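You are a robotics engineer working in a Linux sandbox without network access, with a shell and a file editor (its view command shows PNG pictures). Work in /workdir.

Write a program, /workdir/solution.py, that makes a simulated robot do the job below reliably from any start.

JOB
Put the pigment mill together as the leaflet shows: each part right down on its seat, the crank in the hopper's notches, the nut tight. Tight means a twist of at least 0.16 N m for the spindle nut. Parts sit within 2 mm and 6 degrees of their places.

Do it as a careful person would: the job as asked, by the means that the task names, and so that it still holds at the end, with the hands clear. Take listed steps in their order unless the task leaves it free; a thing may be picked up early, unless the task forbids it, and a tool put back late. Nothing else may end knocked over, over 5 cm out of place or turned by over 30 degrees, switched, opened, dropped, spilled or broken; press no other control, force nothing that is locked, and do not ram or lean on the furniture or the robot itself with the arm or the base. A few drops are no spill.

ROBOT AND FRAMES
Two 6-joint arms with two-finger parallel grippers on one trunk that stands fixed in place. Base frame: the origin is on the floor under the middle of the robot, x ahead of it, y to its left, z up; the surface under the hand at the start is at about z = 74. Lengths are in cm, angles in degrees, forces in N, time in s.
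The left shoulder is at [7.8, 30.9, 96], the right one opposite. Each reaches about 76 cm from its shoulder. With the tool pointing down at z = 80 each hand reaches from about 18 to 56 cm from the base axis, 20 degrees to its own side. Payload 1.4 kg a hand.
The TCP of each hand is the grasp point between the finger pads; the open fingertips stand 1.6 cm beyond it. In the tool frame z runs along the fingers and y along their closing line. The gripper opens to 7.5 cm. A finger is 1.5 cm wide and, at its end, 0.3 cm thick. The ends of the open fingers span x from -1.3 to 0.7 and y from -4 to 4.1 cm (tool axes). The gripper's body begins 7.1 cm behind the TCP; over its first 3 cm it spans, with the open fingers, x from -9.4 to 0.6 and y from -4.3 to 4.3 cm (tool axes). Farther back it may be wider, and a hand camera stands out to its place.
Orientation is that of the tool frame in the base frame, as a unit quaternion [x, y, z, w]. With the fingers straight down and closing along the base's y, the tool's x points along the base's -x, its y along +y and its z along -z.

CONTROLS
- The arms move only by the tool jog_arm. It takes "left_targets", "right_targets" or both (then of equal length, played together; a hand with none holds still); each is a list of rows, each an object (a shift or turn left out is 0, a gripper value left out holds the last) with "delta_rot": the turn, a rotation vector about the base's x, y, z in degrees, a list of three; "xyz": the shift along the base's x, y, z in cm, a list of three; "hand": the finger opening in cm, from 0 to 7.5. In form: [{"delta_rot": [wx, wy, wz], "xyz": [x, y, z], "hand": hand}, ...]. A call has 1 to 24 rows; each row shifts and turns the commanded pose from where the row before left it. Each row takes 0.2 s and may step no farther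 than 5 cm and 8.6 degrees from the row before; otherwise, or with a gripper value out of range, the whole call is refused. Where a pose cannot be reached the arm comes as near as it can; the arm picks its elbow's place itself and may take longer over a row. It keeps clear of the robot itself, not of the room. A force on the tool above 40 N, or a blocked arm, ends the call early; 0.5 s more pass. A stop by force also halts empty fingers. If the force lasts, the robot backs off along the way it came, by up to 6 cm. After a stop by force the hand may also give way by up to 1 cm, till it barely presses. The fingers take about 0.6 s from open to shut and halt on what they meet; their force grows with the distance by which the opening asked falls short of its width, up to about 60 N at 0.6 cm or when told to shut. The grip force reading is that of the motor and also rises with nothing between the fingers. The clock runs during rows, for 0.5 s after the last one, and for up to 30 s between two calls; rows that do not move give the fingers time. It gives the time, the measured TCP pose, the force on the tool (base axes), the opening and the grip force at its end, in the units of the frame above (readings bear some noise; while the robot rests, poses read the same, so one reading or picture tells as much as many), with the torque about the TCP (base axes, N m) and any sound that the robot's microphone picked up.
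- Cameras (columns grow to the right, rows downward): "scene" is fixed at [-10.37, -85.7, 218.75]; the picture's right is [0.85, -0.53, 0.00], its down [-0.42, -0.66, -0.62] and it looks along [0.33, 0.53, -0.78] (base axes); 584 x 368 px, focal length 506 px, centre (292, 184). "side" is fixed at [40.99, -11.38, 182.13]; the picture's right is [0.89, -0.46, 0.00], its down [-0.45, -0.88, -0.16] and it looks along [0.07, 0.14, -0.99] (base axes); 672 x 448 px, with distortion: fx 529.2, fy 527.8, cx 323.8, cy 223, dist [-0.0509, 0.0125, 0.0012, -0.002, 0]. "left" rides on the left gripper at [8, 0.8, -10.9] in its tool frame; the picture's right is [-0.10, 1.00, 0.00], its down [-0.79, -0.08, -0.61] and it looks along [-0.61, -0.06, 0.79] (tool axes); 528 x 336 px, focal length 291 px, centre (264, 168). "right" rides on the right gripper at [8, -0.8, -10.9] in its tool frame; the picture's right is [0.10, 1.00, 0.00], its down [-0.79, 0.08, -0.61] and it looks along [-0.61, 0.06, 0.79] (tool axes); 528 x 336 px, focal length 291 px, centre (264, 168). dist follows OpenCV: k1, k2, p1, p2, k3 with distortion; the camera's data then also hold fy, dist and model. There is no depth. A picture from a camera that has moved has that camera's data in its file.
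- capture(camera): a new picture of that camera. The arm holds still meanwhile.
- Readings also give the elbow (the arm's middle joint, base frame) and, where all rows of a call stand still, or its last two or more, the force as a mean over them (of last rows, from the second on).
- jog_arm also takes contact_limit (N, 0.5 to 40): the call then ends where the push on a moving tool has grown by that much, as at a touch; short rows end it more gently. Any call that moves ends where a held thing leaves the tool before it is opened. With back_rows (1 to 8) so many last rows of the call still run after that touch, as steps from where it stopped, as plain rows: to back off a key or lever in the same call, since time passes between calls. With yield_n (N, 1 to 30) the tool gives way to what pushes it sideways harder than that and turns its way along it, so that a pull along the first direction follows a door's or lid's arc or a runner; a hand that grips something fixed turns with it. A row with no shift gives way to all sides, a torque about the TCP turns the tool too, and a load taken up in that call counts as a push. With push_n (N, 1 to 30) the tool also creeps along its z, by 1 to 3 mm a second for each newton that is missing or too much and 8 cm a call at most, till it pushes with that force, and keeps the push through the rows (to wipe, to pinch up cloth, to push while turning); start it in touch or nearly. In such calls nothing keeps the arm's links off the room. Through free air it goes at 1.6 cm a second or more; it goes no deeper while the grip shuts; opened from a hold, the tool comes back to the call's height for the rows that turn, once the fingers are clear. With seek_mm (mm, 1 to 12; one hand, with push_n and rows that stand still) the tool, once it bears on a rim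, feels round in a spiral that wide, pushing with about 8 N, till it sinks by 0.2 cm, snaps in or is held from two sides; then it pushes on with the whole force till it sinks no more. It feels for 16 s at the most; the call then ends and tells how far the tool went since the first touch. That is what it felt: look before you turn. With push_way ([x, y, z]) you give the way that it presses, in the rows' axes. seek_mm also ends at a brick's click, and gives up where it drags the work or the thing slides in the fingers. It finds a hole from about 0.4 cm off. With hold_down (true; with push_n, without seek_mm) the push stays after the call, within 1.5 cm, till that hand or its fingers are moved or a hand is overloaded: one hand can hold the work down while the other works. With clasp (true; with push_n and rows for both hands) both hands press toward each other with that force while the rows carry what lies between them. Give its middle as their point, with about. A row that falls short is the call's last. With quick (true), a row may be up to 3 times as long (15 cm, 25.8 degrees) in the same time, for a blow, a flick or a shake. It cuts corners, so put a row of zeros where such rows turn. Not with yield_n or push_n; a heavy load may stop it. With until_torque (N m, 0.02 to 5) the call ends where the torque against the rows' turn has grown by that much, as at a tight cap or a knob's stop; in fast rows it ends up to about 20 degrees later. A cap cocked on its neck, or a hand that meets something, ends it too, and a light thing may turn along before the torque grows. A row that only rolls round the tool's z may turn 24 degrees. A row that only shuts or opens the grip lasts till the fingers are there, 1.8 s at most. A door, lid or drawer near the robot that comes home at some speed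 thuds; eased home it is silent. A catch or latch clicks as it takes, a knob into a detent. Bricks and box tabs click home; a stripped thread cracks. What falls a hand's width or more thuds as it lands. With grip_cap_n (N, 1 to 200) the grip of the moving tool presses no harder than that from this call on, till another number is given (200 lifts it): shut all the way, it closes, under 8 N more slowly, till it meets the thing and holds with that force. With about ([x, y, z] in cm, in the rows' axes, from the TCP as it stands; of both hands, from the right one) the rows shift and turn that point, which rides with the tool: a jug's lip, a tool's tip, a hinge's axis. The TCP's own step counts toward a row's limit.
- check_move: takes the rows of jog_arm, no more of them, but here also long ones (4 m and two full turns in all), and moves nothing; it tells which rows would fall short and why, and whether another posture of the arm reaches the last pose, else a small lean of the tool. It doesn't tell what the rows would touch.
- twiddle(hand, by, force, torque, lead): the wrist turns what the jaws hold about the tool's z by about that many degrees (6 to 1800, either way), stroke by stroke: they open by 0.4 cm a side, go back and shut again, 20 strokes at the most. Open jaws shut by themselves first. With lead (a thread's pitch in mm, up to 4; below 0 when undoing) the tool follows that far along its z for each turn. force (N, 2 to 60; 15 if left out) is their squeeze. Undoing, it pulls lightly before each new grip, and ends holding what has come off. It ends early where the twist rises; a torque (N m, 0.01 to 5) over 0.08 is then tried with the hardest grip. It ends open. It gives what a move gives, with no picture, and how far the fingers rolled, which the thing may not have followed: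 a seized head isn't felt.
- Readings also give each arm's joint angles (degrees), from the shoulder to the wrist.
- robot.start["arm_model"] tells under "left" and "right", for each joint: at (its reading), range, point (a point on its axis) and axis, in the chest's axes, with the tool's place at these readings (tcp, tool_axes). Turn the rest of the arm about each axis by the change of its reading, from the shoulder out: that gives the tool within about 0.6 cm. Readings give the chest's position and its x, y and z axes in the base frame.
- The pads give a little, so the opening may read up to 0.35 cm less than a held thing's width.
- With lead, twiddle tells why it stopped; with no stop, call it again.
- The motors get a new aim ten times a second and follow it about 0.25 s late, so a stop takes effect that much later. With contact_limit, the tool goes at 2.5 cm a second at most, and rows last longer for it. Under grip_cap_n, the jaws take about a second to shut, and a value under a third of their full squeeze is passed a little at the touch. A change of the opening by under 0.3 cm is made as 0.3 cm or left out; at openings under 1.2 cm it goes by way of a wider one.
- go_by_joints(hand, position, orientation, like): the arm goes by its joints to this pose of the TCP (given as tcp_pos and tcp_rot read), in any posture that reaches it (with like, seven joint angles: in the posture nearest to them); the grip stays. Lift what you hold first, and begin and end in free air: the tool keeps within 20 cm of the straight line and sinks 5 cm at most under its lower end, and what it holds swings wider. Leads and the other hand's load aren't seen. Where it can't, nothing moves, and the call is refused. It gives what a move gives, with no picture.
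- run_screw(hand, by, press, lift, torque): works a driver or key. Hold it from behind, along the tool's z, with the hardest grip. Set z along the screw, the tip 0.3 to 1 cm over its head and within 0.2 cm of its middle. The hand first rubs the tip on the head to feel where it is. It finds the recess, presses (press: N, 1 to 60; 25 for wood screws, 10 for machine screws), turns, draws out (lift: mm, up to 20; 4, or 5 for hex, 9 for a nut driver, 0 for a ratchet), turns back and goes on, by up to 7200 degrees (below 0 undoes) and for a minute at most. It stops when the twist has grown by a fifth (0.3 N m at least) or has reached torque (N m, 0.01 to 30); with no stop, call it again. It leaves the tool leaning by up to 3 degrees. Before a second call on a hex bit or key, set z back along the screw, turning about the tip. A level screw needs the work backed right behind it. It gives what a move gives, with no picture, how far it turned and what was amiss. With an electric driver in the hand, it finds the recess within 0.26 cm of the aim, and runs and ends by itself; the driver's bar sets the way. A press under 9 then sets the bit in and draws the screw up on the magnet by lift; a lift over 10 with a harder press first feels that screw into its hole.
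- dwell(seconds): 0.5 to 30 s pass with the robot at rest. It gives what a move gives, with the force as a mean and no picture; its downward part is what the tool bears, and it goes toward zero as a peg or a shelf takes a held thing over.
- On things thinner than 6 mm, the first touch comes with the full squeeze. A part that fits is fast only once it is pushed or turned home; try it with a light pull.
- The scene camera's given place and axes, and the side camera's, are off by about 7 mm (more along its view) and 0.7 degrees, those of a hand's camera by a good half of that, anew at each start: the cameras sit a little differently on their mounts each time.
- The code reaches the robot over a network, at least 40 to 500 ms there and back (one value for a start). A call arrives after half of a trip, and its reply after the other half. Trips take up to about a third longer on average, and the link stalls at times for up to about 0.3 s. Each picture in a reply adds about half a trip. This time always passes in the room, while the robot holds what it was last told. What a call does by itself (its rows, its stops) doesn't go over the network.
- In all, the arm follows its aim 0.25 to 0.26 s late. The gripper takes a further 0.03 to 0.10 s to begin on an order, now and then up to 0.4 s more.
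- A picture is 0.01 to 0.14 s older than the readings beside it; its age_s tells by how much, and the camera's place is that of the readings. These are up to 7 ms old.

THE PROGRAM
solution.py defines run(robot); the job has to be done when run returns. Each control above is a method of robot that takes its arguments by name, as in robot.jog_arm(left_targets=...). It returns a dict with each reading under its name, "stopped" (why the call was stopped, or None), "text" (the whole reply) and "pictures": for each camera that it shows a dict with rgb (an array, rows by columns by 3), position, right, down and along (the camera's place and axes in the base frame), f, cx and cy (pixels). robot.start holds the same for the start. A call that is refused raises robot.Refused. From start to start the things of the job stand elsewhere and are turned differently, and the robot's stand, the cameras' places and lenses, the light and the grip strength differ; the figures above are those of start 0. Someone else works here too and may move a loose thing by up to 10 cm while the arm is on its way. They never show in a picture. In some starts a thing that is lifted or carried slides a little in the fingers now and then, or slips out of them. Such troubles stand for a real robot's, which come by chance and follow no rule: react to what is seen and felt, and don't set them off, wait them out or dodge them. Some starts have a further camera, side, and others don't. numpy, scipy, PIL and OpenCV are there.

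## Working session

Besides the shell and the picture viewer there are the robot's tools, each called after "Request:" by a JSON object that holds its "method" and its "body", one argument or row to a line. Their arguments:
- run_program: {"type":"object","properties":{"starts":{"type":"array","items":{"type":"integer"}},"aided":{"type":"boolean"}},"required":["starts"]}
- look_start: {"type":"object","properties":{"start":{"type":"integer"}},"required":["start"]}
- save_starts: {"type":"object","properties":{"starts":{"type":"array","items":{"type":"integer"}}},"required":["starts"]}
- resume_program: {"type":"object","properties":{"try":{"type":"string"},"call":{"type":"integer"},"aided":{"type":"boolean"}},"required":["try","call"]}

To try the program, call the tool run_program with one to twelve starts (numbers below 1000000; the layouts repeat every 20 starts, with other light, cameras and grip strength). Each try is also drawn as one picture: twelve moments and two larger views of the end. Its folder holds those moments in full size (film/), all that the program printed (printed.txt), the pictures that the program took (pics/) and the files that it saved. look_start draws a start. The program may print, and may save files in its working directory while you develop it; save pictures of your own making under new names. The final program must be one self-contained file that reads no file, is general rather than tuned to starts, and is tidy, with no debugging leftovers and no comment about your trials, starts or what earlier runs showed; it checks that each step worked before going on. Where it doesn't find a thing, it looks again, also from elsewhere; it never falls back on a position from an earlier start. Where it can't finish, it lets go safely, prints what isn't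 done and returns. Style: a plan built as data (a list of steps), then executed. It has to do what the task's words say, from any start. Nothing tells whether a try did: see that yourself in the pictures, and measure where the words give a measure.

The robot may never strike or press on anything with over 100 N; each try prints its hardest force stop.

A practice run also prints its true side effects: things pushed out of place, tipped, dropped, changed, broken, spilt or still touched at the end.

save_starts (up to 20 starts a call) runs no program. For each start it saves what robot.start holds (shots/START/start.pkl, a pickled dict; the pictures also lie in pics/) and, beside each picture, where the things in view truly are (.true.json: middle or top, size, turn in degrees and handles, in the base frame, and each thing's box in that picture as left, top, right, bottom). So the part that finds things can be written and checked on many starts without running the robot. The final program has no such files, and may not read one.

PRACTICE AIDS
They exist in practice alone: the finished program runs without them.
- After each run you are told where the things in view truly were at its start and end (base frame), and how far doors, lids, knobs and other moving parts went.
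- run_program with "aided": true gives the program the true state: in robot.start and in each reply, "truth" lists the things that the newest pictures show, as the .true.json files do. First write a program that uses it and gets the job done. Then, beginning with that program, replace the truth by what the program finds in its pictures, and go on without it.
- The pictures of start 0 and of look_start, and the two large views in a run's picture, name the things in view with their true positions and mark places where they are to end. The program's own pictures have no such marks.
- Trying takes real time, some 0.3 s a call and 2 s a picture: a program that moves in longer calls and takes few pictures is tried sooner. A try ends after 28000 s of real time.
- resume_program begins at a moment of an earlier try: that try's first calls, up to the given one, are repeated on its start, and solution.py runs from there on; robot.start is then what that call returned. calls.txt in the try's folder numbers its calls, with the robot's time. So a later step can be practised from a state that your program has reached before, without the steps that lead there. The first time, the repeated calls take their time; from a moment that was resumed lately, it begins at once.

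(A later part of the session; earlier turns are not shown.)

```bash
cd /workdir/dev/src; cat f_job.py g_plan.py y_debug.py
```

```text
# ---------------------------------------------------------------- the job

@dataclass(frozen=True)
class Fitting:
    """How a part is gripped and where it goes."""
    model: Model
    on: Model                      # the part that it turns with
    seat: float                    # height of its seat above the mill's underside
    key: float                     # how far above the seat its key begins to engage
    aim: float                     # how well its hole has to be centred over the spindle
    handle: tuple                  # where the fingertips go
    width: float
    squeeze: float


FITTINGS = {fitting.model: fitting for fitting in (
    Fitting(BEDSTONE, MILL, 4.62, 1.2, 0.3, (0, 0, 0.4), 5.5, 60),
    Fitting(RUNNER, MILL, 6.62, 0, 0.12, (0, 0, 0.4), 5.5, 60),
    Fitting(HOPPER, RUNNER, 8.79, 0.8, 0.3, (0, 0, 1.0), 5.5, 30),
    Fitting(CRANK, HOPPER, 11.64, 0.6, 0.12, (6.52, 0, 1.3), 1.6, 60),
    Fitting(NUT, MILL, 12.5, 0, 0.12, (0, 0, 0.5), 3.05, 40))}

TIP = np.array([0.45, 0, 1.5])                  # the lowest corner of the leaning fingers (tool frame)
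SPINDLE_TIP, THREAD_TOP, PITCH = 14.12, 13.22, 0.125
TIGHT = 0.32                                    # N m, with a margin over the 0.16 asked for

SLID = (0.4, 0.4, 0.4, 7, 7, 3)                 # how far off a part may be that is loose or held,
YIELDED = (0.35, 0.35, 0.35, 1.2, 1.2, 1.2)     # that is seen from an arm under load,
HUNG = (0.02, 0.02, 0.6, 0.3, 0.3, 3)           # or that has caught on the spindle


class Job:
    def __init__(self, robot):
        self.world = World(robot.start)
        self.hands = [Hand(robot, self.world, arm) for arm in self.world.arms]
        self.mill = self.part(MILL)
        self.crank_yaw = self.source = self.worker = None
        for arm in self.world.arms:
            self.world.track(arm, arm.camera, Picture(robot.start["pictures"][arm.name]))

    def part(self, model):
        return self.world.parts[model.name]

    def other(self, hand):
        return self.hands[hand is self.hands[0]]

    def safe_height(self):
        return self.world.board.pose()[2, 3] + 19

    def on_mill(self, part):
        """The part's pose relative to the mill base."""
        return inv(self.mill.pose()) @ part.pose()

    def height(self, part):
        return self.on_mill(part)[2, 3]

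    def is_mounted(self, part):
        return part in self.world.stacked(self.mill)

    # ------------------------------------------------------------ looking

    def look(self, hand, loose=None, turned=None, wanted=()):
        """Takes a picture and updates all that it shows. Tells for each known part whether it was seen in its place.

        The loose part may have shifted, the turned one may have any yaw, and the wanted ones are searched for.
        """
        world, camera, picture = self.world, hand.arm.camera, hand.picture()
        known = sorted((part for part in world.parts.values() if part.known), key=lambda part: part is loose)
        for part in known:
            world.line_up(part, camera, picture)
        seen = {}
        for part in known:
            if part is turned:
                world.check_yaw(part, camera, picture)
            if part is self.mill:
                slack = YIELDED, hand.arm
            elif part is not loose:
                slack = ()
            elif part.parent is self.other(hand).arm:
                slack = YIELDED, part.parent
            else:
                slack = HUNG if self.is_mounted(part) else SLID, None
            seen[part] = world.track(part, camera, picture, *slack)
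        for part in world.parts.values():
            strayed = seen.get(part) is False and part.parent is world.board and part is not self.mill
            if strayed or (part in wanted and not part.known):
                world.search(part, camera, picture)
        return seen

    def confirm(self, part, turned=None):
        """Both cameras look at the part, the working hand's first. Tells whether either saw it."""
        return any([self.look(hand, part, turned)[part] for hand in (self.worker, self.other(self.worker))])

    def lookouts(self, near=None):
        """Poses to search from, with their hands: first around a point, then all over the table."""
        height = self.world.board.pose()[2, 3] + 21
        if near is not None:
            hand = min(self.hands, key=lambda hand: norm(hand.arm.points[0] - near))
            for back, swing in ((9, 0), (12, 25), (12, -25)):
                heading = hand.bearing(near) + swing
                place = np.r_[near[:2], height] - turn((0, 0, heading)) @ (back, 0, 0)
                yield hand, pose(place, tool_axes(heading, 14))
        for x, y, heading in ((43, 14, -20), (47, 26, 0), (33, 22, -10), (50, 18, 10), (38, 44, 15), (36, 12, -35)):
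            for hand in self.hands:
                yield hand, pose((x, hand.side * y, height), tool_axes(hand.side * heading, 12))

    def find(self, parts, near=None):
        """Looks from one place after another till the parts are known."""
        for hand, lookout in self.lookouts(near):
            if all(part.known for part in parts):
                return
            if hand.reaches(lookout):
                self.make_room(hand, lookout)
                hand.travel(lookout, self.safe_height())
                self.look(hand, wanted=parts)
        missing = [part.name for part in parts if not part.known]
        if missing:
            raise Trouble("cannot find the " + " and the ".join(missing))

    def make_room(self, hand, target):
        other = self.other(hand)
        if norm((other.pose() - target)[:2, 3]) < 20:
            self.park(other)

    def park(self, hand):
        height = self.safe_height()
        hand.travel(pose((36, hand.side * 30, height + 4), tool_axes(0, 15)), height)

    def watch(self, hand):
        """Puts a hand beside the mill, its camera on the spindle."""
        axis = self.mill.pose()[:3, 3]
        for swing, lean in ((28, 40), (20, 40), (28, 48), (10, 45)):
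            heading = hand.bearing(axis) - hand.side * swing
            post = pose(axis + turn((0, 0, heading)) @ (-13, 0, 17.5), tool_axes(heading, lean))
            if hand.reaches(post):
                if norm(between(hand.pose(), post)) > 5:
                    hand.travel(post, self.safe_height())
                    bare = len(self.world.stacked(self.mill)) == 1
                    self.look(hand, turned=self.mill if bare else None)
                return
        raise Trouble(f"the {hand.name} hand cannot get a view of the mill")

    # ------------------------------------------------------------ picking up

    def grasp_pose(self, fitting, heading, lean, T=None):
        T = self.part(fitting.model).pose() if T is None else T
        axes = leaning(T) @ tool_axes(heading, lean)
        return pose(apply(T, fitting.handle) - axes @ TIP, axes)

    def final_yaws(self, fitting):
        """The yaws (base frame) at which the part may sit. The crank is to lie as it does in the kit."""
        if fitting.model is NUT:
            return yaw_of(self.part(NUT).pose()) + np.arange(-90, 91, 10)
        yaw = yaw_of(self.part(fitting.on).pose())
        if fitting.model in (BEDSTONE, RUNNER):
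            return yaw + np.arange(0, 360, 90)
        if fitting.model is HOPPER:
            return yaw + 90 * round(wrap(self.crank_yaw - yaw) / 90) + np.array([0, 180])
        return [yaw + 180 * round(wrap(self.crank_yaw - yaw) / 180)]

    def is_clear(self, tool, opening, but):
        points = apply(tool, hand_points(opening))
        return not any(part.shape.holds(apply(inv(part.pose()), points), 0.6).any()
                       for part in self.world.parts.values() if part.known and part is not but)

    def plan_grasp(self, fitting):
        """The hand, its heading and lean, such that it can both take the part and put it on the mill."""
        part, axis = self.part(fitting.model), self.mill.pose()[:3, 3]
        place, yaw, options = part.pose()[:3, 3], yaw_of(part.pose()), []
        for hand, lean, swing, final in itertools.product(self.hands, (40, 46, 52), range(-80, 81, 8),
                                                          self.final_yaws(fitting)):
            heading = hand.bearing(place) + swing
            off = wrap(heading + final - yaw - hand.bearing(axis))
            cost = (swing ** 2 + 3 * off ** 2 + 0.8 * wrap(final - yaw) ** 2 + 150 * (lean - 40)
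                    + 3000 * (hand.side * (place - axis)[1] < 0))
            if fitting.model is CRANK:
                cost += 2 * wrap(heading - yaw + 90, 180) ** 2
            if abs(off) < 50:
                options.append((cost, hand, heading, lean, final))
        for _, hand, heading, lean, final in sorted(options, key=lambda option: option[0]):
            grasp = self.grasp_pose(fitting, heading, lean)
            put = [self.grasp_pose(fitting, heading + final - yaw, lean, upright(axis + (0, 0, z), final))
                   for z in (fitting.seat, SPINDLE_TIP + 2)]
            if (all(self.is_clear(raised(grasp, z), fitting.width + 2, part) for z in (0, 2, 4, 7))
                    and hand.reaches(*put, grasp, raised(grasp, put[1][2, 3] - grasp[2, 3]))):
                return hand, heading, lean, final - yaw
        raise Trouble(f"no way to grip the {part.name}")

    def approach(self, fitting):
        """Brings open fingers around the part, looking on the way. Starts anew if the part has been moved."""
        part = self.part(fitting.model)
        tall = 1.5 * (fitting.model in (CRANK, HOPPER))
        for _ in range(5):
            if not part.known:
                self.find([part], part.pose()[:3, 3])
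            hand, heading, lean, turning = self.plan_grasp(fitting)
            planned = part.pose()
            self.watch(self.other(hand))
            hand.grip(min(Hand.OPEN, fitting.width + 2.5))
            for height, tolerance in ((6.5 + tall, 0.8), (2.0 + tall, 0.25), (0, 0.12)):
                hand.travel(raised(self.grasp_pose(fitting, heading, lean), height), self.safe_height(), tolerance)
                seen = self.look(hand, part, turned=part if height > 6 else None)[part]
                change = between(planned, part.pose())
                if not seen or norm(change[:3]) > 1.5 or norm(change[3:]) > 15:
                    part.known = seen or norm(change[:3]) > 1.5
                    hand.move(raised(hand.pose(), 7 + tall - height))
                    break
            else:
                hand.move(self.grasp_pose(fitting, heading, lean), 0.12, TIP, pace=1)
                return hand, turning
        raise Trouble(f"the {part.name} does not stay where it is seen")

    def take(self, hand, fitting):
        hand.grip(0, fitting.squeeze)
        self.part(fitting.model).hand_over(hand.arm, (0.15, 0.15, 0.1, 2, 2, 1.5))
        self.check_grip(hand, fitting)

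    def holds(self, hand, fitting):
        return abs(hand.arm.opening - fitting.width) < 0.55

    def check_grip(self, hand, fitting):
        if not self.holds(hand, fitting):
            raise Trouble(f"the {fitting.model.name} is not in the {hand.name} hand")

    # ------------------------------------------------------------ putting on the spindle

    def observe(self, hand, fitting):
        """Both cameras look at the held part."""
        part = self.part(fitting.model)
        self.check_grip(hand, fitting)
        part.loosen((0.03, 0.03, 0.03, 0.5, 0.5, 0.3))
        if not self.confirm(part):
            raise Trouble(f"lost sight of the {part.name}")

    def bring(self, hand, part, height, yaw, tolerance, tries=10):
        """Brings the held part upright onto the spindle's axis, at a height and yaw relative to the mill."""
        hand.move(self.mill.pose() @ upright((0, 0, height), yaw) @ inv(part.local), tolerance, part.local[:3, 3],
                  tries=tries)

    def sink(self, hand, part, height, stride, push=0.5):
        """Lowers the held part to a height, or till it bears. Returns how far the hand is behind its command."""
        behind, free = 0.0, None
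        while behind < push and self.height(part) - behind > height + 0.1:
            before = self.height(part)
            drop = min(stride if behind < 0.3 else 0.25, before - behind - height)
            hand.step_to(raised(hand.pose(), -drop), pace=0.5)
            behind = max(0.0, behind + drop - (before - self.height(part)) - 0.04)
            if behind < 0.05 or free is None:
                free = min(hand.arm.force[2], np.inf if free is None else free + 1)
            elif behind > 0.12 and hand.arm.force[2] - free > 16 * push - 2:
                break
        return behind

    def thread_on(self, hand, fitting, yaw):
        """Gets the part's hole over the spindle's tip."""
        part = self.part(fitting.model)
        self.bring(hand, part, SPINDLE_TIP + 1.8, yaw, 0.5)
        self.observe(hand, fitting)
        for _ in range(6):
            for _ in range(3):
                self.bring(hand, part, SPINDLE_TIP + 0.4, yaw, 0.07)
                self.observe(hand, fitting)
                if norm(self.on_mill(part)[:2, 3]) < fitting.aim:
                    break
            for height in (0.05, -0.3):
                self.bring(hand, part, SPINDLE_TIP + height, yaw, 0.0, tries=1)
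            behind = self.sink(hand, part, SPINDLE_TIP - 1.0, 0.35)
            self.observe(hand, fitting)
            if self.height(part) < SPINDLE_TIP - 0.35 and norm(self.on_mill(part)[:2, 3]) < 0.7:
                return
            hand.step_to(raised(hand.pose(), behind + 0.8), pace=0.5)
        raise Trouble(f"the {part.name} does not go onto the spindle")

    def settle(self, hand, fitting, yaw):
        """Lowers the part along the spindle and onto its seat, feeling for its key."""
        part = self.part(fitting.model)
        for offset in (0, 0, 3, -3, 6, -6, 0, 10, -10):
            ready = fitting.seat + fitting.key + 0.35
            behind = self.sink(hand, part, ready, 1.5, push=0.8)
            if self.height(part) < ready + 0.5:
                self.observe(hand, fitting)
                if fitting.key:
                    self.bring(hand, part, ready - 0.1, yaw + offset, 0.08, tries=4)
                behind = self.sink(hand, part, fitting.seat - 1.0, 0.35)
            hand.arm.forget_play(0.6)
            self.observe(hand, fitting)
            gap = self.height(part) - fitting.seat
            hand.step_to(raised(hand.pose(), behind - 0.1), pace=0.5)
            if gap < 0.2:
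                return
            self.bring(hand, part, self.height(part) + 0.5, yaw + offset, 0.08, tries=2)
        raise Trouble(f"the {part.name} does not go down to its seat")

    def let_go(self, hand, fitting):
        """Opens the fingers and draws them back."""
        hand.grip(min(Hand.OPEN, fitting.width + 1.4))
        hand.move(hand.pose() @ pose((0, 0, -5.5)), pace=1.2)

    def mount(self, fitting):
        """Notes that the part has been left on the spindle."""
< truncated lines 303-346 >
...ar, 1.5):
            hand.move(raised(self.source, height) @ inv(part.local), 0.4)
        self.sink(hand, part, -1.0, 0.35)
        part.hand_over(self.world.board, SLID)
        self.let_go(hand, fitting)

    def recover(self, fitting):
        """After trouble with a part: frees the hand, and makes sure whether the part is on the spindle."""
        part, hand = self.part(fitting.model), self.worker
        if hand and part.parent is hand.arm:
            hand.jog([{}] * 4)
            if self.holds(hand, fitting):
                return self.put_back(hand, fitting)
            if norm(self.on_mill(part)[:2, 3]) < 1:
                self.mount(fitting)
            else:
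                self.forget(part)
                hand.grip(Hand.OPEN)
        if self.is_mounted(part):
            if norm((hand.pose() - self.grasp_pose(fitting, hand.heading(), hand.lean()))[:2, 3]) < 2:
                self.let_go(hand, fitting)
            self.watch(self.other(hand))
            if not self.confirm(part, turned=part):
                self.forget(part)

    def persevere(self, fitting, action):
        for _ in range(5):
            try:
                return action()
            except Trouble as trouble:
                print(f"Trying again: {trouble}.")
                self.recover(fitting)
        raise Trouble(f"gave up on the {fitting.model.name}")

    # ------------------------------------------------------------ turning the nut

    def nut_pose(self, heading):
        """The tool around the nut, high enough for the fingertips to pass over the crank."""
        return raised(self.grasp_pose(FITTINGS[NUT], heading, 40), 0.35)

    def swing(self, hand, angle, stride, **options):
        """Turns the hand about the spindle, following its thread; below 0 is clockwise, and down."""
        mill, start = self.mill.pose(), hand.pose()
        angles = np.linspace(0, angle, math.ceil(abs(angle) / stride) + 1)[1:]
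        return hand.glide([mill @ upright((0, 0, a * PITCH / 360), a) @ inv(mill) @ start for a in angles], **options)

    def regrip_nut(self, hand, heading, squeeze):
        """Opens the fingers, swings them round to the heading, and takes the nut where the camera sees it."""
        nut, start = self.part(NUT), hand.heading()
        hand.grip(4.4)
        headings = np.linspace(start, heading, math.ceil(abs(heading - start) / 7.5) + 1)
        if hand.glide([raised(self.nut_pose(h), 0.25) for h in headings]):
            raise Trouble(f"the {hand.name} hand was stopped beside the nut")
        nut.loosen((0, 0, 0.03, 0, 0, 0))
        if not self.look(hand, turned=self.part(RUNNER))[nut]:
            raise Trouble("lost sight of the nut")
        hand.move(self.nut_pose(heading), 0.13, TIP, tries=3)
        hand.grip(0, squeeze)
        self.check_grip(hand, FITTINGS[NUT])

    def snug(self, hand, idle):
        """Turns the nut in small steps till the twist, less the arm's own friction, says that it is tight."""
        twists = [0.0]
        while twists[-1] < TIGHT and len(twists) < 26:
            self.swing(hand, -1.5, 2)
            twists.append(hand.arm.torque[2] - idle)
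        self.swing(hand, 1.5, 2)
        return np.mean(sorted(twists)[-3:]) > 0.75 * TIGHT

    def run_down(self):
        """Turns the nut stroke by stroke till it is tight. A nut that binds on its way is eased back first."""
        hand, nut, fitting, idle = self.worker, self.part(NUT), FITTINGS[NUT], [0.08]
        middle = hand.bearing(self.mill.pose()[:3, 3])
        self.park(self.other(hand))
        for _ in range(45):
            self.regrip_nut(hand, middle + 34, 20)
            gap = self.height(nut) - fitting.seat
            if self.height(nut) > THREAD_TOP - 0.1:
                hand.step_to(raised(hand.pose(), -0.12))
            if not self.swing(hand, -74, 3.2 if gap < 0.07 else 6.8, until_torque=0.15) and gap > -0.06:
                idle.append(hand.arm.torque[2])
                continue
            self.regrip_nut(hand, middle + 18, 30)
            if self.is_seated(fitting):
                if self.snug(hand, np.median(idle)):
                    return self.let_go(hand, fitting)
            else:
                self.swing(hand, 16, 4)
        raise Trouble("the nut does not get tight")

    # ------------------------------------------------------------ the steps of the plan

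    def survey(self):
        self.find(list(self.world.parts.values()))
        self.crank_yaw = yaw_of(self.part(CRANK).pose())

    def stack(self, model):
        fitting, part = FITTINGS[model], self.part(model)

        def attempt():
            if self.is_seated(fitting):
                return
            if self.is_mounted(part):
                self.reach_in(self.worker, fitting, self.worker.heading(), self.worker.lean())
                yaw = self.nearest_yaw(fitting, yaw_of(part.pose()))
                self.take(self.worker, fitting)
            else:
                yaw = self.carry(fitting)
            self.settle(self.worker, fitting, yaw)
            self.mount(fitting)
            self.let_go(self.worker, fitting)
            if not (self.confirm(part) and self.is_seated(fitting)):
                raise Trouble(f"the {part.name} is not on its seat")

        self.persevere(fitting, attempt)

    def screw_on_nut(self):
        fitting, nut = FITTINGS[NUT], self.part(NUT)

        def attempt():
            if not self.is_mounted(nut):
                self.carry(fitting)
                self.sink(self.worker, nut, THREAD_TOP - 0.35, 0.15, push=0.15)
                self.swing(self.worker, -30, 6)
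                self.mount(fitting)
            self.run_down()

        self.persevere(fitting, attempt)

    def straighten_crank(self):
        """Looks at the finished mill from both sides, and turns the crank to where the leaflet has it."""
        fitting, crank = FITTINGS[CRANK], self.part(CRANK)
        for _ in range(4):
            for hand in self.hands:
                self.watch(hand)
                self.look(hand, turned=self.part(RUNNER))
            error = wrap(yaw_of(self.mill.pose()) - yaw_of(crank.pose()), 90)
            error += 90 * round(wrap(self.crank_yaw - yaw_of(crank.pose()) - error) / 90)
            if abs(error) < 3:
                return
            knob = apply(crank.pose(), fitting.handle)
            hand = min(self.hands, key=lambda hand: norm(hand.arm.points[0] - knob))
            self.reach_in(hand, fitting, hand.bearing(knob) - error / 2, 40)
            hand.grip(0, 15)
            self.swing(hand, error, 3)
            self.part(RUNNER).correct(np.array([0, 0, 0, 0, 0, error]))
            self.let_go(hand, fitting)
        print(f"The crank is left {error:.0f} degrees from where the leaflet has it.")

    def inspect(self):
        seen = [self.look(hand) for hand in self.hands]
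        loose = [model.name for model, fitting in FITTINGS.items()
                 if not (self.is_seated(fitting) and any(view[self.part(model)] for view in seen))]
        if loose:
            raise Trouble("not seen on its seat: " + ", ".join(loose))

    def withdraw(self):
        """Sets down whatever is still held, and takes both hands away."""
        for hand in self.hands:
            try:
                for fitting in FITTINGS.values():
                    if self.part(fitting.model).parent is hand.arm:
                        self.recover(fitting)
                hand.grip(Hand.OPEN)
                self.park(hand)
            except Trouble as trouble:
                print(f"While withdrawing: {trouble}.")


# ---------------------------------------------------------------- the plan

PLAN = [
    ("find the parts", Job.survey),
    ("seat the bedstone on the square boss", Job.stack, BEDSTONE),
    ("lay the runner stone on the bedstone", Job.stack, RUNNER),
    ("seat the hopper on the runner's square", Job.stack, HOPPER),
    ("lay the crank in the hopper's notches", Job.stack, CRANK),
    ("screw the nut on and tighten it", Job.screw_on_nut),
    ("turn the crank as the leaflet shows it", Job.straighten_crank),
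    ("check that all parts sit right", Job.inspect),
]


def run(robot):
    job, to_do = Job(robot), list(PLAN)
    try:
        while to_do:
            _, action, *arguments = to_do[0]
            action(job, *arguments)
            to_do.pop(0)
        print("The mill is put together.")
    except (Trouble, robot.Refused) as trouble:
        print(f"Stopped: {trouble}. Not done: {'; '.join(step[0] for step in to_do)}.")
    job.withdraw()


# ================================================================ development hooks
import pickle, time, sys
np.set_printoptions(suppress=True, precision=2, linewidth=220)
LOG = []
DBG = dict(n=0, calls=0, truth=None, t=0.0, snap=True)


def draw(world, arm, pic, scale=2):
    im = cv2.resize((255 * (pic.rgb / 255) ** .7).astype(np.uint8), None, fx=scale, fy=scale, interpolation=cv2.INTER_CUBIC)
    for t in [arm] + [p for p in world.parts.values() if p.known and not isinstance(p.parent, Part)]:
        T = inv(arm.camera.pose()) @ t.pose()
        E = world.visible_edges(t, arm.camera, pic)(T)
        if len(E) < 2:
            continue
        uv, n, _ = pic.marks(T, E)
        off, w = pic.nearest_edges(uv, n, 1)
        for p, o, ww in zip(uv, off, w):
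            cv2.circle(im, tuple(int(x) for x in np.round(((p + .5) * scale - .5) * 16)), int(7 * scale), (0, 255, 0) if ww > .2 and abs(o) < .8 else (255, 0, 0), -1, cv2.LINE_AA, 4)
    return im


class Spy:
    def __init__(self, robot):
        self.robot, self.start, self.Refused = robot, robot.start, robot.Refused

    def __getattr__(self, name):
        f = getattr(self.robot, name)

        def call(**kw):
            r = f(**kw)
            DBG['calls'] += 1
            DBG['t'] = r.get('time_s', DBG['t'])
            DBG['last'] = r
            LOG.append((name, kw, {k: ({c: {a: b for a, b in d.items() if a != 'rgb'} for c, d in v.items()} if k == 'pictures' else v) for k, v in r.items()}))
            if r.get('truth'):
                DBG['truth'] = r.get('truth')
            if r.get('stopped'):
                say('   STOPPED', r['stopped'][:90])
            for l in r['text'].splitlines():
                if 'sound' in l.lower() or 'heard' in l.lower():
                    say('   SOUND', l)
            return r
        return call


def say(*a):
    with open('dbg.txt', 'a') as f:
        print(f"[{DBG['calls']:4d} {DBG['t']:6.1f}]", *a, file=f)


def print(*a, **k):
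    import builtins
    builtins.print(*a, **k)
    if 'file' not in k:
        say('PRINT', *a)


def truth_of(name):
    for t in DBG['truth'] or []:
        if t['name'] == name:
            return f"TRUE {t['centre']} yaw {t['yaw']} tilt {t['tilt']} foot {t['foot_top_z'][0]}"
    return ''


def debug_rel(job, part, hand):
    T = job.on_mill(part)
    say(f"   {part.name} rel {T[:3, 3]} yaw {yaw_of(part.pose()):.1f} (mill {yaw_of(job.mill.pose()):.1f}) tilt {turn_of(leaning(T))[:2]}",
        truth_of(part.name), 'F', hand.arm.force, 'w', hand.arm.opening)


def after(cls, name):
    def deco(post):
        f = getattr(cls, name)

        def g(self, *a, **k):
            DBG['caller_' + name] = sys._getframe(1).f_code.co_name
            r = f(self, *a, **k)
            post(self, r, *a, **k)
            return r
        setattr(cls, name, g)
    return deco


NOTES = []


@after(Hand, 'picture')
def _(self, r):
    DBG['pic'] = r
    NOTES.clear()


@after(World, 'track')
def _(self, r, thing, *a):
    if r is not None or thing.score:
        NOTES.append(f"{thing.name[:4]} {thing.score:.2f}{'' if r else '!' if r is False else '?'}")


@after(World, 'check_yaw')
def _(self, r, part, *a):
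    NOTES.append(f"Y:{part.name[:4]} {yaw_of(part.pose()):.0f}")


@after(World, 'search')
def _(self, r, part, *a):
    NOTES.append(f"S:{part.name[:4]} {part.score:.2f}" + (f"@{part.pose()[:3, 3].round(1)} y{yaw_of(part.pose()):.0f} t{tilt_of(part.pose()):.0f}" if r else ''))


@after(Job, 'look')
def _(job, r, hand, *a, **k):
    tag = DBG['caller_look'].strip('<>')
    say(DBG['n'], hand.name, tag, ' '.join(NOTES))
    if DBG['snap'] and (tag != 'regrip_nut' or DBG['n'] % 5 == 0):
        cv2.imwrite(f"v{DBG['n']:03d}_{hand.name[0]}_{tag}.jpg", draw(job.world, hand.arm, DBG['pic'])[..., ::-1], [1, 88])
    DBG['n'] += 1


@after(Job, 'snug')
def _(job, r, hand, idle):
    say('SNUG', r, 'idle', idle)


@after(Job, 'observe')
def _(job, r, hand, fitting):
    debug_rel(job, job.part(fitting.model), hand)


@after(Job, 'sink')
def _(job, r, hand, part, *a, **k):
    say('    sink', round(job.height(part), 2), 'behind', round(r, 2), job.on_mill(part)[:2, 3], hand.arm.force)


@after(Job, 'plan_grasp')
def _(job, r, fitting):
    say('PLAN', fitting.model.name, r[0].name, np.array(r[1:]), truth_of(fitting.model.name))


@after(Job, 'swing')
def _(job, r, hand, *a, **k):
    tr = {t['name'][:4]: t['yaw'] for t in DBG['truth'] or [] if t['name'] in ('spindle nut', 'crank', 'mill base')}
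    say('    swing hd', round(hand.heading(), 1), 'z', round(job.height(job.part(NUT)), 3), 'F', hand.arm.force, 'T', hand.arm.torque, 'w', hand.arm.opening, DBG['last'][hand.name + '_finger_force'], tr)


def save_state(job, name):
    w = job.world
    st = dict(doubt=w.doubt, board=w.board.local, crank_yaw=job.crank_yaw, calls=DBG['calls'], lead=[h.lead for h in job.hands],
              arms=[(a.errors, a.camera.local, a.angles) for a in w.arms], worker=job.hands.index(job.worker) if job.worker else None, source=job.source,
              parts={n: (p.local, p.known, w.members.index(p.parent) if p.parent else None) for n, p in w.parts.items()}, start=dict(job.hands[0].robot.start))
    pickle.dump(st, open(f'state_{name}.pkl', 'wb'))
    say('SAVED', name)


def load_state(robot):
    st = pickle.loads(STATE)
    robot.start = st['start']
    job = Job(robot)
    w = job.world
    w.board.local, job.crank_yaw, job.source = st['board'], st['crank_yaw'], st.get('source')
    job.worker = None if st.get('worker') is None else job.hands[st['worker']]
    for a, h, (e, c, q), lead in zip(w.arms, job.hands, st['arms'], st['lead']):
        a.errors, a.camera.local, a.angles, a.cache, h.lead = e, c, q, None, lead
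    for n, (T, known, parent) in st['parts'].items():
        p = w.parts[n]
        p.local, p.known, p.parent = T, known, None if parent is None else w.members[parent]
    w.doubt = st['doubt']
    DBG['calls'] = st['calls']
    job.hands[0].jog([{}])
    return job


def logged(i, step):
    def action(job, *a):
        step[1](job, *a)
        if a:
            debug_rel(job, job.part(a[0]), job.hands[0])
        save_state(job, str(i))
    return (step[0], action) + tuple(step[2:])


PLAN[:] = [logged(i, s) for i, s in enumerate(PLAN)]
plain_run = run


def run(robot):
    try:
        plain_run(Spy(robot))
    finally:
        pickle.dump((dict(robot.start), LOG), open('log.pkl', 'wb'))
```

```bash
cd /workdir/dev/src; sed -n 295,352p f_job.py; cat /workdir/dev/lg.py /workdir/dev/mv.py /workdir/dev/emb.py; ls /workdir/runs | tail -20
```

```text
    def let_go(self, hand, fitting):
        """Opens the fingers and draws them back."""
        hand.grip(min(Hand.OPEN, fitting.width + 1.4))
        hand.move(hand.pose() @ pose((0, 0, -5.5)), pace=1.2)

    def mount(self, fitting):
        """Notes that the part has been left on the spindle."""
        part, height = self.part(fitting.model), THREAD_TOP if fitting.model is NUT else fitting.seat
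        place = self.mill.pose() @ upright((0, 0, height), yaw_of(self.on_mill(part)))
        part.put(self.part(fitting.on), place, (0.02, 0.02, 0.04, 0.1, 0.1, 2))

    def forget(self, part):
        """Notes that the part has got away, and lies somewhere below where it was."""
        place = np.r_[part.pose()[:2, 3], self.world.board.pose()[2, 3]]
        part.put(self.world.board, upright(place, yaw_of(part.pose())), SLID)
        part.known = False

    def is_seated(self, fitting):
        part = self.part(fitting.model)
        return self.is_mounted(part) and abs(self.height(part) - fitting.seat) < 0.2

    def nearest_yaw(self, fitting, yaw):
        """The final yaw, relative to the mill, that is nearest to a yaw in the base frame."""
        return min(self.final_yaws(fitting), key=lambda final: abs(wrap(final - yaw))) - yaw_of(self.mill.pose())

    def carry(self, fitting):
        """Takes the part and gets it onto the spindle. Returns its yaw on the mill."""
        part = self.part(fitting.model)
        hand, turning = self.approach(fitting)
        self.worker, self.source = hand, part.pose()
        self.take(hand, fitting)
        hand.move(raised(hand.pose(), 3), pace=1)
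        self.look(hand, part)
        hand.move(raised(hand.pose(), SPINDLE_TIP + 1.8 - self.height(part)), 1.0, pace=1.8)
        self.check_grip(hand, fitting)
        yaw = self.nearest_yaw(fitting, yaw_of(self.source) + turning)
        self.thread_on(hand, fitting, yaw)
        return yaw

    def reach_in(self, hand, fitting, heading, lean):
        """Brings open fingers around a part that is on the spindle."""
        hand.grip(min(Hand.OPEN, fitting.width + 2))
        hand.travel(self.grasp_pose(fitting, heading, lean) @ pose((0, 0, -5)), self.safe_height(), 0.3)
        self.look(hand)
        hand.move(self.grasp_pose(fitting, heading, lean), 0.12, TIP, pace=1)

    def put_back(self, hand, fitting):
        """Returns the held part to where it was taken from."""
        part, clear = self.part(fitting.model), SPINDLE_TIP + 2
        hand.move(raised(hand.pose(), max(0.0, clear - self.height(part))), 0.8, pace=1)
        for height in (clear, 1.5):
            hand.move(raised(self.source, height) @ inv(part.local), 0.4)
        self.sink(hand, part, -1.0, 0.35)
        part.hand_over(self.world.board, SLID)
        self.let_go(hand, fitting)

    def recover(self, fitting):
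import sys,pickle,glob,numpy as np
def log(run):
    d=glob.glob(f'/workdir/runs/{run}')[0]
    return pickle.load(open(d+'/log.pkl','rb'))
def tr(r,name):
    for t in r.get('truth') or []:
        if t['name']==name: return t
def kind(n,kw):
    if n!='jog_arm': return n
    rows=kw.get('left_targets') or kw.get('right_targets')
    h='L' if 'left_targets' in kw else 'R'
    if 'hand' in rows[0]: return f"{h} grip {rows[0]['hand']}"
    rot=sum(np.array(r.get('delta_rot',[0,0,0])) for r in rows); x=sum(np.array(r.get('xyz',[0,0,0])) for r in rows)
    return f"{h} move {np.round(x,2)} rz {rot[2]:.0f}"
if __name__=='__main__':
  for s in sys.argv[2:]:
    st,L=log(f'{sys.argv[1]}_start{s}'); last=None; print('start',s)
    for i,(n,kw,r) in enumerate(L):
        c,nu=tr(r,'crank'),tr(r,'spindle nut')
        if c and nu and nu['foot_top_z'][0]<88.6 and nu['foot_top_z'][0]>87:
            if last is not None and abs(c['yaw']-last)>=3: print('  ',i+1,kind(n,kw),'crank',last,'->',c['yaw'],'tilt',c['tilt'],'nut',nu['foot_top_z'][0],nu['yaw'],r.get('stopped') and 'STOP')
            last=c['yaw']
import sys,glob
from PIL import Image
from mont import mont
d=glob.glob(f'/workdir/runs/{sys.argv[1]}*')[0]; idx=[int(i) for i in sys.argv[2].split(',')]
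box=[int(x) for x in sys.argv[5].split(',')] if len(sys.argv)>5 else (0,0,1056,560)
fs=[glob.glob(f'{d}/v{i:03d}_*')[0] for i in idx]
mont([Image.open(f).crop(box) for f in fs],'/workdir/z.png',int(sys.argv[3]) if len(sys.argv)>3 else 2,float(sys.argv[4]) if len(sys.argv)>4 else .8,[f.split('/')[-1] for f in fs])
import sys,pickle,base64,zlib,numpy as np
st=pickle.load(open(sys.argv[1],'rb'))
s=st['start']; s['pictures']={k:{**v} for k,v in s['pictures'].items() if k in('left','right')}
for v in s['pictures'].values(): v['rgb']=np.zeros_like(v['rgb'])
open('/workdir/dev/src/y_state.py','w').write("import base64, zlib\nSTATE = zlib.decompress(base64.b64decode(%r))\n"%base64.b64encode(zlib.compress(pickle.dumps(st))).decode())
009_start0
009_start1
010_start0
011_start0
012_start4
012_start5
012_start6
012_start7
013_start10
013_start11
013_start12
013_start13
013_start14
013_start15
013_start16
013_start17
013_start18
013_start19
013_start8
013_start9
```

View /workdir/start0/pics/000_scene.png

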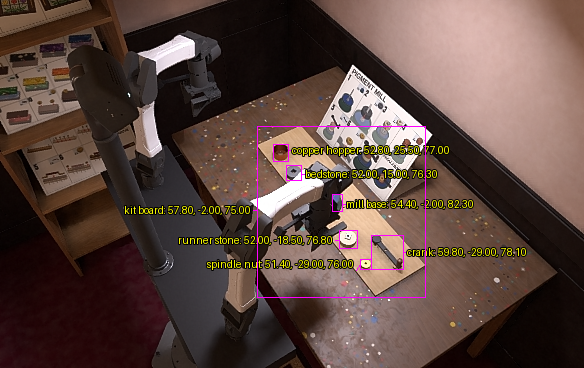

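Request:
{"method": "run_program", "body": {
  "starts": [0,1,2,3,9,10,11,12,13,16,18,19],
  "aided": true
}}

```text
start 0: the program ran to its end; ended at 725 s after 603 calls; force stops 0; side effects: none; picture: runs/014_start0/film.png
truly, at the start (base frame, cm): bedstone middle [52.0, 15.0, 76.3], turned -70.0 degrees; runner stone middle [52.0, -18.5, 76.8], turned -55.0 degrees; copper hopper middle [52.8, 25.5, 77.0], turned -30.0 degrees; crank middle [59.8, -29.0, 78.1], turned -90.0 degrees; spindle nut middle [51.4, -29.0, 76.0], turned -90.0 degrees; mill base middle [54.4, -2.0, 82.3], turned -90.0 degrees; kit board middle [57.8, -2.0, 75.0], turned -90.0 degrees
truly, at the end (base frame, cm): bedstone middle [54.5, -2.0, 80.9], turned -90.0 degrees; runner stone middle [54.5, -2.0, 83.4], turned -92.0 degrees; copper hopper middle [54.5, -2.0, 85.8], turned -92.0 degrees; crank middle [54.5, -2.5, 88.9], turned -91.0 degrees; spindle nut middle [54.5, -2.0, 88.5], turned -79.0 degrees; mill base middle [54.5, -2.0, 82.3], turned -90.0 degrees; kit board middle [57.8, -2.0, 75.0], turned -90.0 degrees
The mill is put together.

start 1: the program ran to its end; ended at 701 s after 573 calls; force stops 0; side effects: none; picture: runs/014_start1/film.png
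truly, at the start (base frame, cm): bedstone middle [52.0, 15.0, 76.3], turned -70.0 degrees; runner stone middle [52.0, -18.5, 76.8], turned -55.0 degrees; copper hopper middle [52.8, 25.5, 77.0], turned -30.0 degrees; crank middle [59.8, -29.0, 78.1], turned -90.0 degrees; spindle nut middle [51.4, -29.0, 76.0], turned -90.0 degrees
truly, at the end (base frame, cm): bedstone middle [54.5, -2.0, 80.9], turned -91.0 degrees; runner stone middle [54.6, -2.0, 83.4], turned -90.0 degrees; copper hopper middle [54.6, -2.0, 85.8], turned -89.0 degrees; crank middle [54.6, -2.4, 88.9], turned -87.0 degrees; spindle nut middle [54.5, -2.0, 88.5], turned -80.0 degrees; mill base middle [54.5, -2.0, 82.3], turned -91.0 degrees; kit board middle [57.8, -2.0, 75.0], turned -90.0 degrees
The mill is put together.

start 2: the program ran to its end; ended at 824 s after 593 calls; force stops 0; side effects: none; picture: runs/014_start2/film.png
truly, at the start (base frame, cm): bedstone middle [52.0, 15.0, 76.3], turned -70.0 degrees; runner stone middle [52.0, -18.5, 76.8], turned -55.0 degrees; copper hopper middle [52.8, 25.5, 77.0], turned -30.0 degrees; crank middle [59.8, -29.0, 78.1], turned -90.0 degrees; spindle nut middle [51.4, -29.0, 76.0], turned -90.0 degrees
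truly, at the end (base frame, cm): bedstone middle [54.6, -2.0, 80.9], turned -90.0 degrees; runner stone middle [54.6, -1.9, 83.4], turned -89.0 degrees; copper hopper middle [54.6, -2.0, 85.8], turned -89.0 degrees; crank middle [54.6, -2.4, 88.9], turned -87.0 degrees; spindle nut middle [54.5, -1.9, 88.5], turned -80.0 degrees; mill base middle [54.5, -1.9, 82.3], turned -91.0 degrees; kit board middle [57.8, -2.0, 75.0], turned -90.0 degrees
The mill is put together.

start 3: the program ran to its end; ended at 845 s after 597 calls; force stops 0; side effects: none; picture: runs/014_start3/film.png
truly, at the start (base frame, cm): bedstone middle [52.0, 15.0, 76.3], turned -70.0 degrees; runner stone middle [52.0, -18.5, 76.8], turned -55.0 degrees; copper hopper middle [52.8, 25.5, 77.0], turned -30.0 degrees; crank middle [59.8, -29.0, 78.1], turned -90.0 degrees; spindle nut middle [51.4, -29.0, 76.0], turned -90.0 degrees
truly, at the end (base frame, cm): bedstone middle [54.5, -1.9, 80.9], turned -93.0 degrees; runner stone middle [54.6, -1.9, 83.4], turned -2.0 degrees; copper hopper middle [54.6, -1.9, 85.8], turned -90.0 degrees; crank middle [54.6, -2.4, 88.9], turned -89.0 degrees; spindle nut middle [54.5, -1.9, 88.5], turned -81.0 degrees; mill base middle [54.5, -1.9, 82.3], turned -91.0 degrees; kit board middle [57.8, -2.0, 75.0], turned -90.0 degrees
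Trying again: the right hand was stopped: stopped in row 7 (right hand): the held thing left the tool; the commanded pose is now the measured one.
The mill is put together.

start 9: the program ran to its end; ended at 897 s after 592 calls; force stops 0; side effects: none; picture: runs/014_start9/film.png
truly, at the start (base frame, cm): bedstone middle [52.0, 15.0, 76.3], turned -70.0 degrees; runner stone middle [52.0, -18.5, 76.8], turned -55.0 degrees; copper hopper middle [52.8, 25.5, 77.0], turned -30.0 degrees; crank middle [59.8, -29.0, 78.1], turned -90.0 degrees; spindle nut middle [51.4, -29.0, 76.0], turned -90.0 degrees
truly, at the end (base frame, cm): bedstone middle [54.6, -2.0, 80.9], turned -90.0 degrees; runner stone middle [54.6, -2.0, 83.4], turned -88.0 degrees; copper hopper middle [54.6, -2.0, 85.8], turned -86.0 degrees; crank middle [54.7, -2.4, 88.9], turned -86.0 degrees; spindle nut middle [54.6, -1.9, 88.5], turned -79.0 degrees; mill base middle [54.6, -1.9, 82.3], turned -91.0 degrees; kit board middle [57.8, -2.0, 75.0], turned -90.0 degrees
The mill is put together.

start 10: the program ran to its end; ended at 262 s after 244 calls; force stops 0; side effects: none; picture: runs/014_start10/film.png
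truly, at the start (base frame, cm): bedstone middle [52.0, 15.0, 76.3], turned -70.0 degrees; runner stone middle [52.0, -18.5, 76.8], turned -55.0 degrees; copper hopper middle [52.8, 25.5, 77.0], turned -30.0 degrees; crank middle [59.8, -29.0, 78.1], turned -90.0 degrees; spindle nut middle [51.4, -29.0, 76.0], turned -90.0 degrees
truly, at the end (base frame, cm): bedstone middle [54.5, -2.0, 80.9], turned -90.0 degrees; runner stone middle [54.5, -2.0, 83.4], turned -88.0 degrees; copper hopper middle [54.5, -2.1, 85.8], turned -87.0 degrees; crank middle [59.1, -29.9, 76.9], turned -82.0 degrees; spindle nut middle [51.4, -29.0, 76.0], turned -90.0 degrees; mill base middle [54.4, -2.0, 82.3], turned -90.0 degrees; kit board middle [57.8, -2.0, 75.0], turned -90.0 degrees
Trying again: lost sight of the crank.
Trying again: no way to grip the crank.
Trying again: no way to grip the crank.
Trying again: no way to grip the crank.
Trying again: no way to grip the crank.
Stopped: gave up on the crank. Not done: lay the crank in the hopper's notches; screw the nut on and tighten it; turn the crank as the leaflet shows it; check that all parts sit right.

start 11: the program ran to its end; ended at 738 s after 576 calls; force stops 0; side effects: none; picture: runs/014_start11/film.png
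truly, at the start (base frame, cm): bedstone middle [52.0, 15.0, 76.3], turned -70.0 degrees; runner stone middle [52.0, -18.5, 76.8], turned -55.0 degrees; copper hopper middle [52.8, 25.5, 77.0], turned -30.0 degrees; crank middle [59.8, -29.0, 78.1], turned -90.0 degrees; spindle nut middle [51.4, -29.0, 76.0], turned -90.0 degrees; mill base middle [54.4, -2.0, 82.3], turned -90.0 degrees; kit board middle [57.8, -2.0, 75.0], turned -90.0 degrees
truly, at the end (base frame, cm): bedstone middle [54.5, -2.0, 80.9], turned -90.0 degrees; runner stone middle [54.6, -2.0, 83.4], turned -89.0 degrees; copper hopper middle [54.6, -2.0, 85.8], turned -87.0 degrees; crank middle [54.6, -2.4, 88.9], turned -86.0 degrees; spindle nut middle [54.5, -2.0, 88.5], turned -79.0 degrees; mill base middle [54.5, -2.0, 82.3], turned -90.0 degrees; kit board middle [57.8, -2.0, 75.0], turned -90.0 degrees
The mill is put together.

start 12: the program ran to its end; ended at 779 s after 581 calls; force stops 0; side effects: none; picture: runs/014_start12/film.png
truly, at the start (base frame, cm): bedstone middle [52.0, 15.0, 76.3], turned -70.0 degrees; runner stone middle [52.0, -18.5, 76.8], turned -55.0 degrees; copper hopper middle [52.8, 25.5, 77.0], turned -30.0 degrees; crank middle [59.8, -29.0, 78.1], turned -90.0 degrees; spindle nut middle [51.4, -29.0, 76.0], turned -90.0 degrees; mill base middle [54.4, -2.0, 82.3], turned -90.0 degrees; kit board middle [57.8, -2.0, 75.0], turned -90.0 degrees
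truly, at the end (base frame, cm): bedstone middle [54.5, -2.0, 80.9], turned -90.0 degrees; runner stone middle [54.6, -1.9, 83.4], turned -90.0 degrees; copper hopper middle [54.6, -2.0, 85.8], turned -92.0 degrees; crank middle [54.6, -2.4, 88.9], turned -91.0 degrees; spindle nut middle [54.5, -2.0, 88.5], turned -79.0 degrees; mill base middle [54.5, -2.0, 82.3], turned -91.0 degrees; kit board middle [57.8, -2.0, 75.0], turned -90.0 degrees
Trying again: the right hand was stopped: stopped in row 7 (right hand): the held thing left the tool; the commanded pose is now the measured one.
The mill is put together.

start 13: the program ran to its end; ended at 779 s after 661 calls; force stops 0; side effects: none; picture: runs/014_start13/film.png
truly, at the start (base frame, cm): bedstone middle [52.0, 15.0, 76.3], turned -70.0 degrees; runner stone middle [52.0, -18.5, 76.8], turned -55.0 degrees; copper hopper middle [52.8, 25.5, 77.0], turned -30.0 degrees; crank middle [59.8, -29.0, 78.1], turned -90.0 degrees; spindle nut middle [51.4, -29.0, 76.0], turned -90.0 degrees; mill base middle [54.4, -2.0, 82.3], turned -90.0 degrees; kit board middle [57.8, -2.0, 75.0], turned -90.0 degrees
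truly, at the end (base frame, cm): bedstone middle [54.5, -2.0, 80.9], turned -90.0 degrees; runner stone middle [54.5, -2.0, 83.4], turned -89.0 degrees; copper hopper middle [54.5, -2.0, 85.8], turned -87.0 degrees; crank middle [54.5, -2.5, 88.9], turned -88.0 degrees; spindle nut middle [54.5, -2.0, 88.5], turned -81.0 degrees; mill base middle [54.5, -2.0, 82.3], turned -91.0 degrees; kit board middle [57.8, -2.0, 75.0], turned -90.0 degrees
Trying again: the left hand was stopped: stopped in row 1 (left hand): the held thing left the tool; the commanded pose is now the measured one.
Trying again: the left hand was stopped: stopped in row 8 (left hand): the held thing left the tool; the commanded pose is now the measured one.
The mill is put together.

start 16: the program ran to its end; ended at 757 s after 621 calls; force stops 0; side effects: none; picture: runs/014_start16/film.png
truly, at the start (base frame, cm): bedstone middle [52.0, 15.0, 76.3], turned -70.0 degrees; runner stone middle [52.0, -18.5, 76.8], turned -55.0 degrees; copper hopper middle [52.8, 25.5, 77.0], turned -30.0 degrees; crank middle [59.8, -29.0, 78.1], turned -90.0 degrees; spindle nut middle [51.4, -29.0, 76.0], turned -90.0 degrees
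truly, at the end (base frame, cm): bedstone middle [54.5, -2.0, 80.9], turned -91.0 degrees; runner stone middle [54.6, -2.0, 83.4], turned -89.0 degrees; copper hopper middle [54.6, -2.0, 85.8], turned -90.0 degrees; crank middle [54.6, -2.4, 88.9], turned -89.0 degrees; spindle nut middle [54.5, -1.9, 88.5], turned -79.0 degrees; mill base middle [54.5, -1.9, 82.3], turned -91.0 degrees; kit board middle [57.8, -2.0, 75.0], turned -90.0 degrees
Trying again: the right hand was stopped: stopped in row 5 (right hand): the held thing left the tool; the commanded pose is now the measured one.
Trying again: the spindle nut is not in the right hand.
The mill is put together.

start 18: the program ran to its end; ended at 700 s after 598 calls; force stops 0; side effects: none; picture: runs/014_start18/film.png
truly, at the start (base frame, cm): bedstone middle [52.0, 15.0, 76.3], turned -70.0 degrees; runner stone middle [52.0, -18.5, 76.8], turned -55.0 degrees; copper hopper middle [52.8, 25.5, 77.0], turned -30.0 degrees; crank middle [59.8, -29.0, 78.1], turned -90.0 degrees; spindle nut middle [51.4, -29.0, 76.0], turned -90.0 degrees
truly, at the end (base frame, cm): bedstone middle [54.6, -2.0, 80.9], turned -91.0 degrees; runner stone middle [54.6, -2.0, 83.4], turned -91.0 degrees; copper hopper middle [54.6, -2.0, 85.8], turned -90.0 degrees; crank middle [54.6, -2.4, 88.9], turned -90.0 degrees; spindle nut middle [54.5, -1.9, 88.5], turned -80.0 degrees; mill base middle [54.5, -1.9, 82.3], turned -91.0 degrees; kit board middle [57.8, -2.0, 75.0], turned -90.0 degrees
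The mill is put together.

start 19: the program ran to its end; ended at 1000 s after 610 calls; force stops 0; side effects: none; picture: runs/014_start19/film.png
truly, at the start (base frame, cm): bedstone middle [52.0, 15.0, 76.3], turned -70.0 degrees; runner stone middle [52.0, -18.5, 76.8], turned -55.0 degrees; copper hopper middle [52.8, 25.5, 77.0], turned -30.0 degrees; crank middle [59.8, -29.0, 78.1], turned -90.0 degrees; spindle nut middle [51.4, -29.0, 76.0], turned -90.0 degrees
truly, at the end (base frame, cm): bedstone middle [54.6, -1.9, 80.9], turned -93.0 degrees; runner stone middle [54.6, -1.9, 83.4], turned -89.0 degrees; copper hopper middle [54.6, -1.9, 85.8], turned -87.0 degrees; crank middle [54.6, -2.5, 88.9], turned -88.0 degrees; spindle nut middle [54.6, -1.9, 88.5], turned -79.0 degrees; mill base middle [54.6, -1.9, 82.3], turned -91.0 degrees; kit board middle [57.8, -2.0, 75.0], turned -90.0 degrees
The mill is put together.
```

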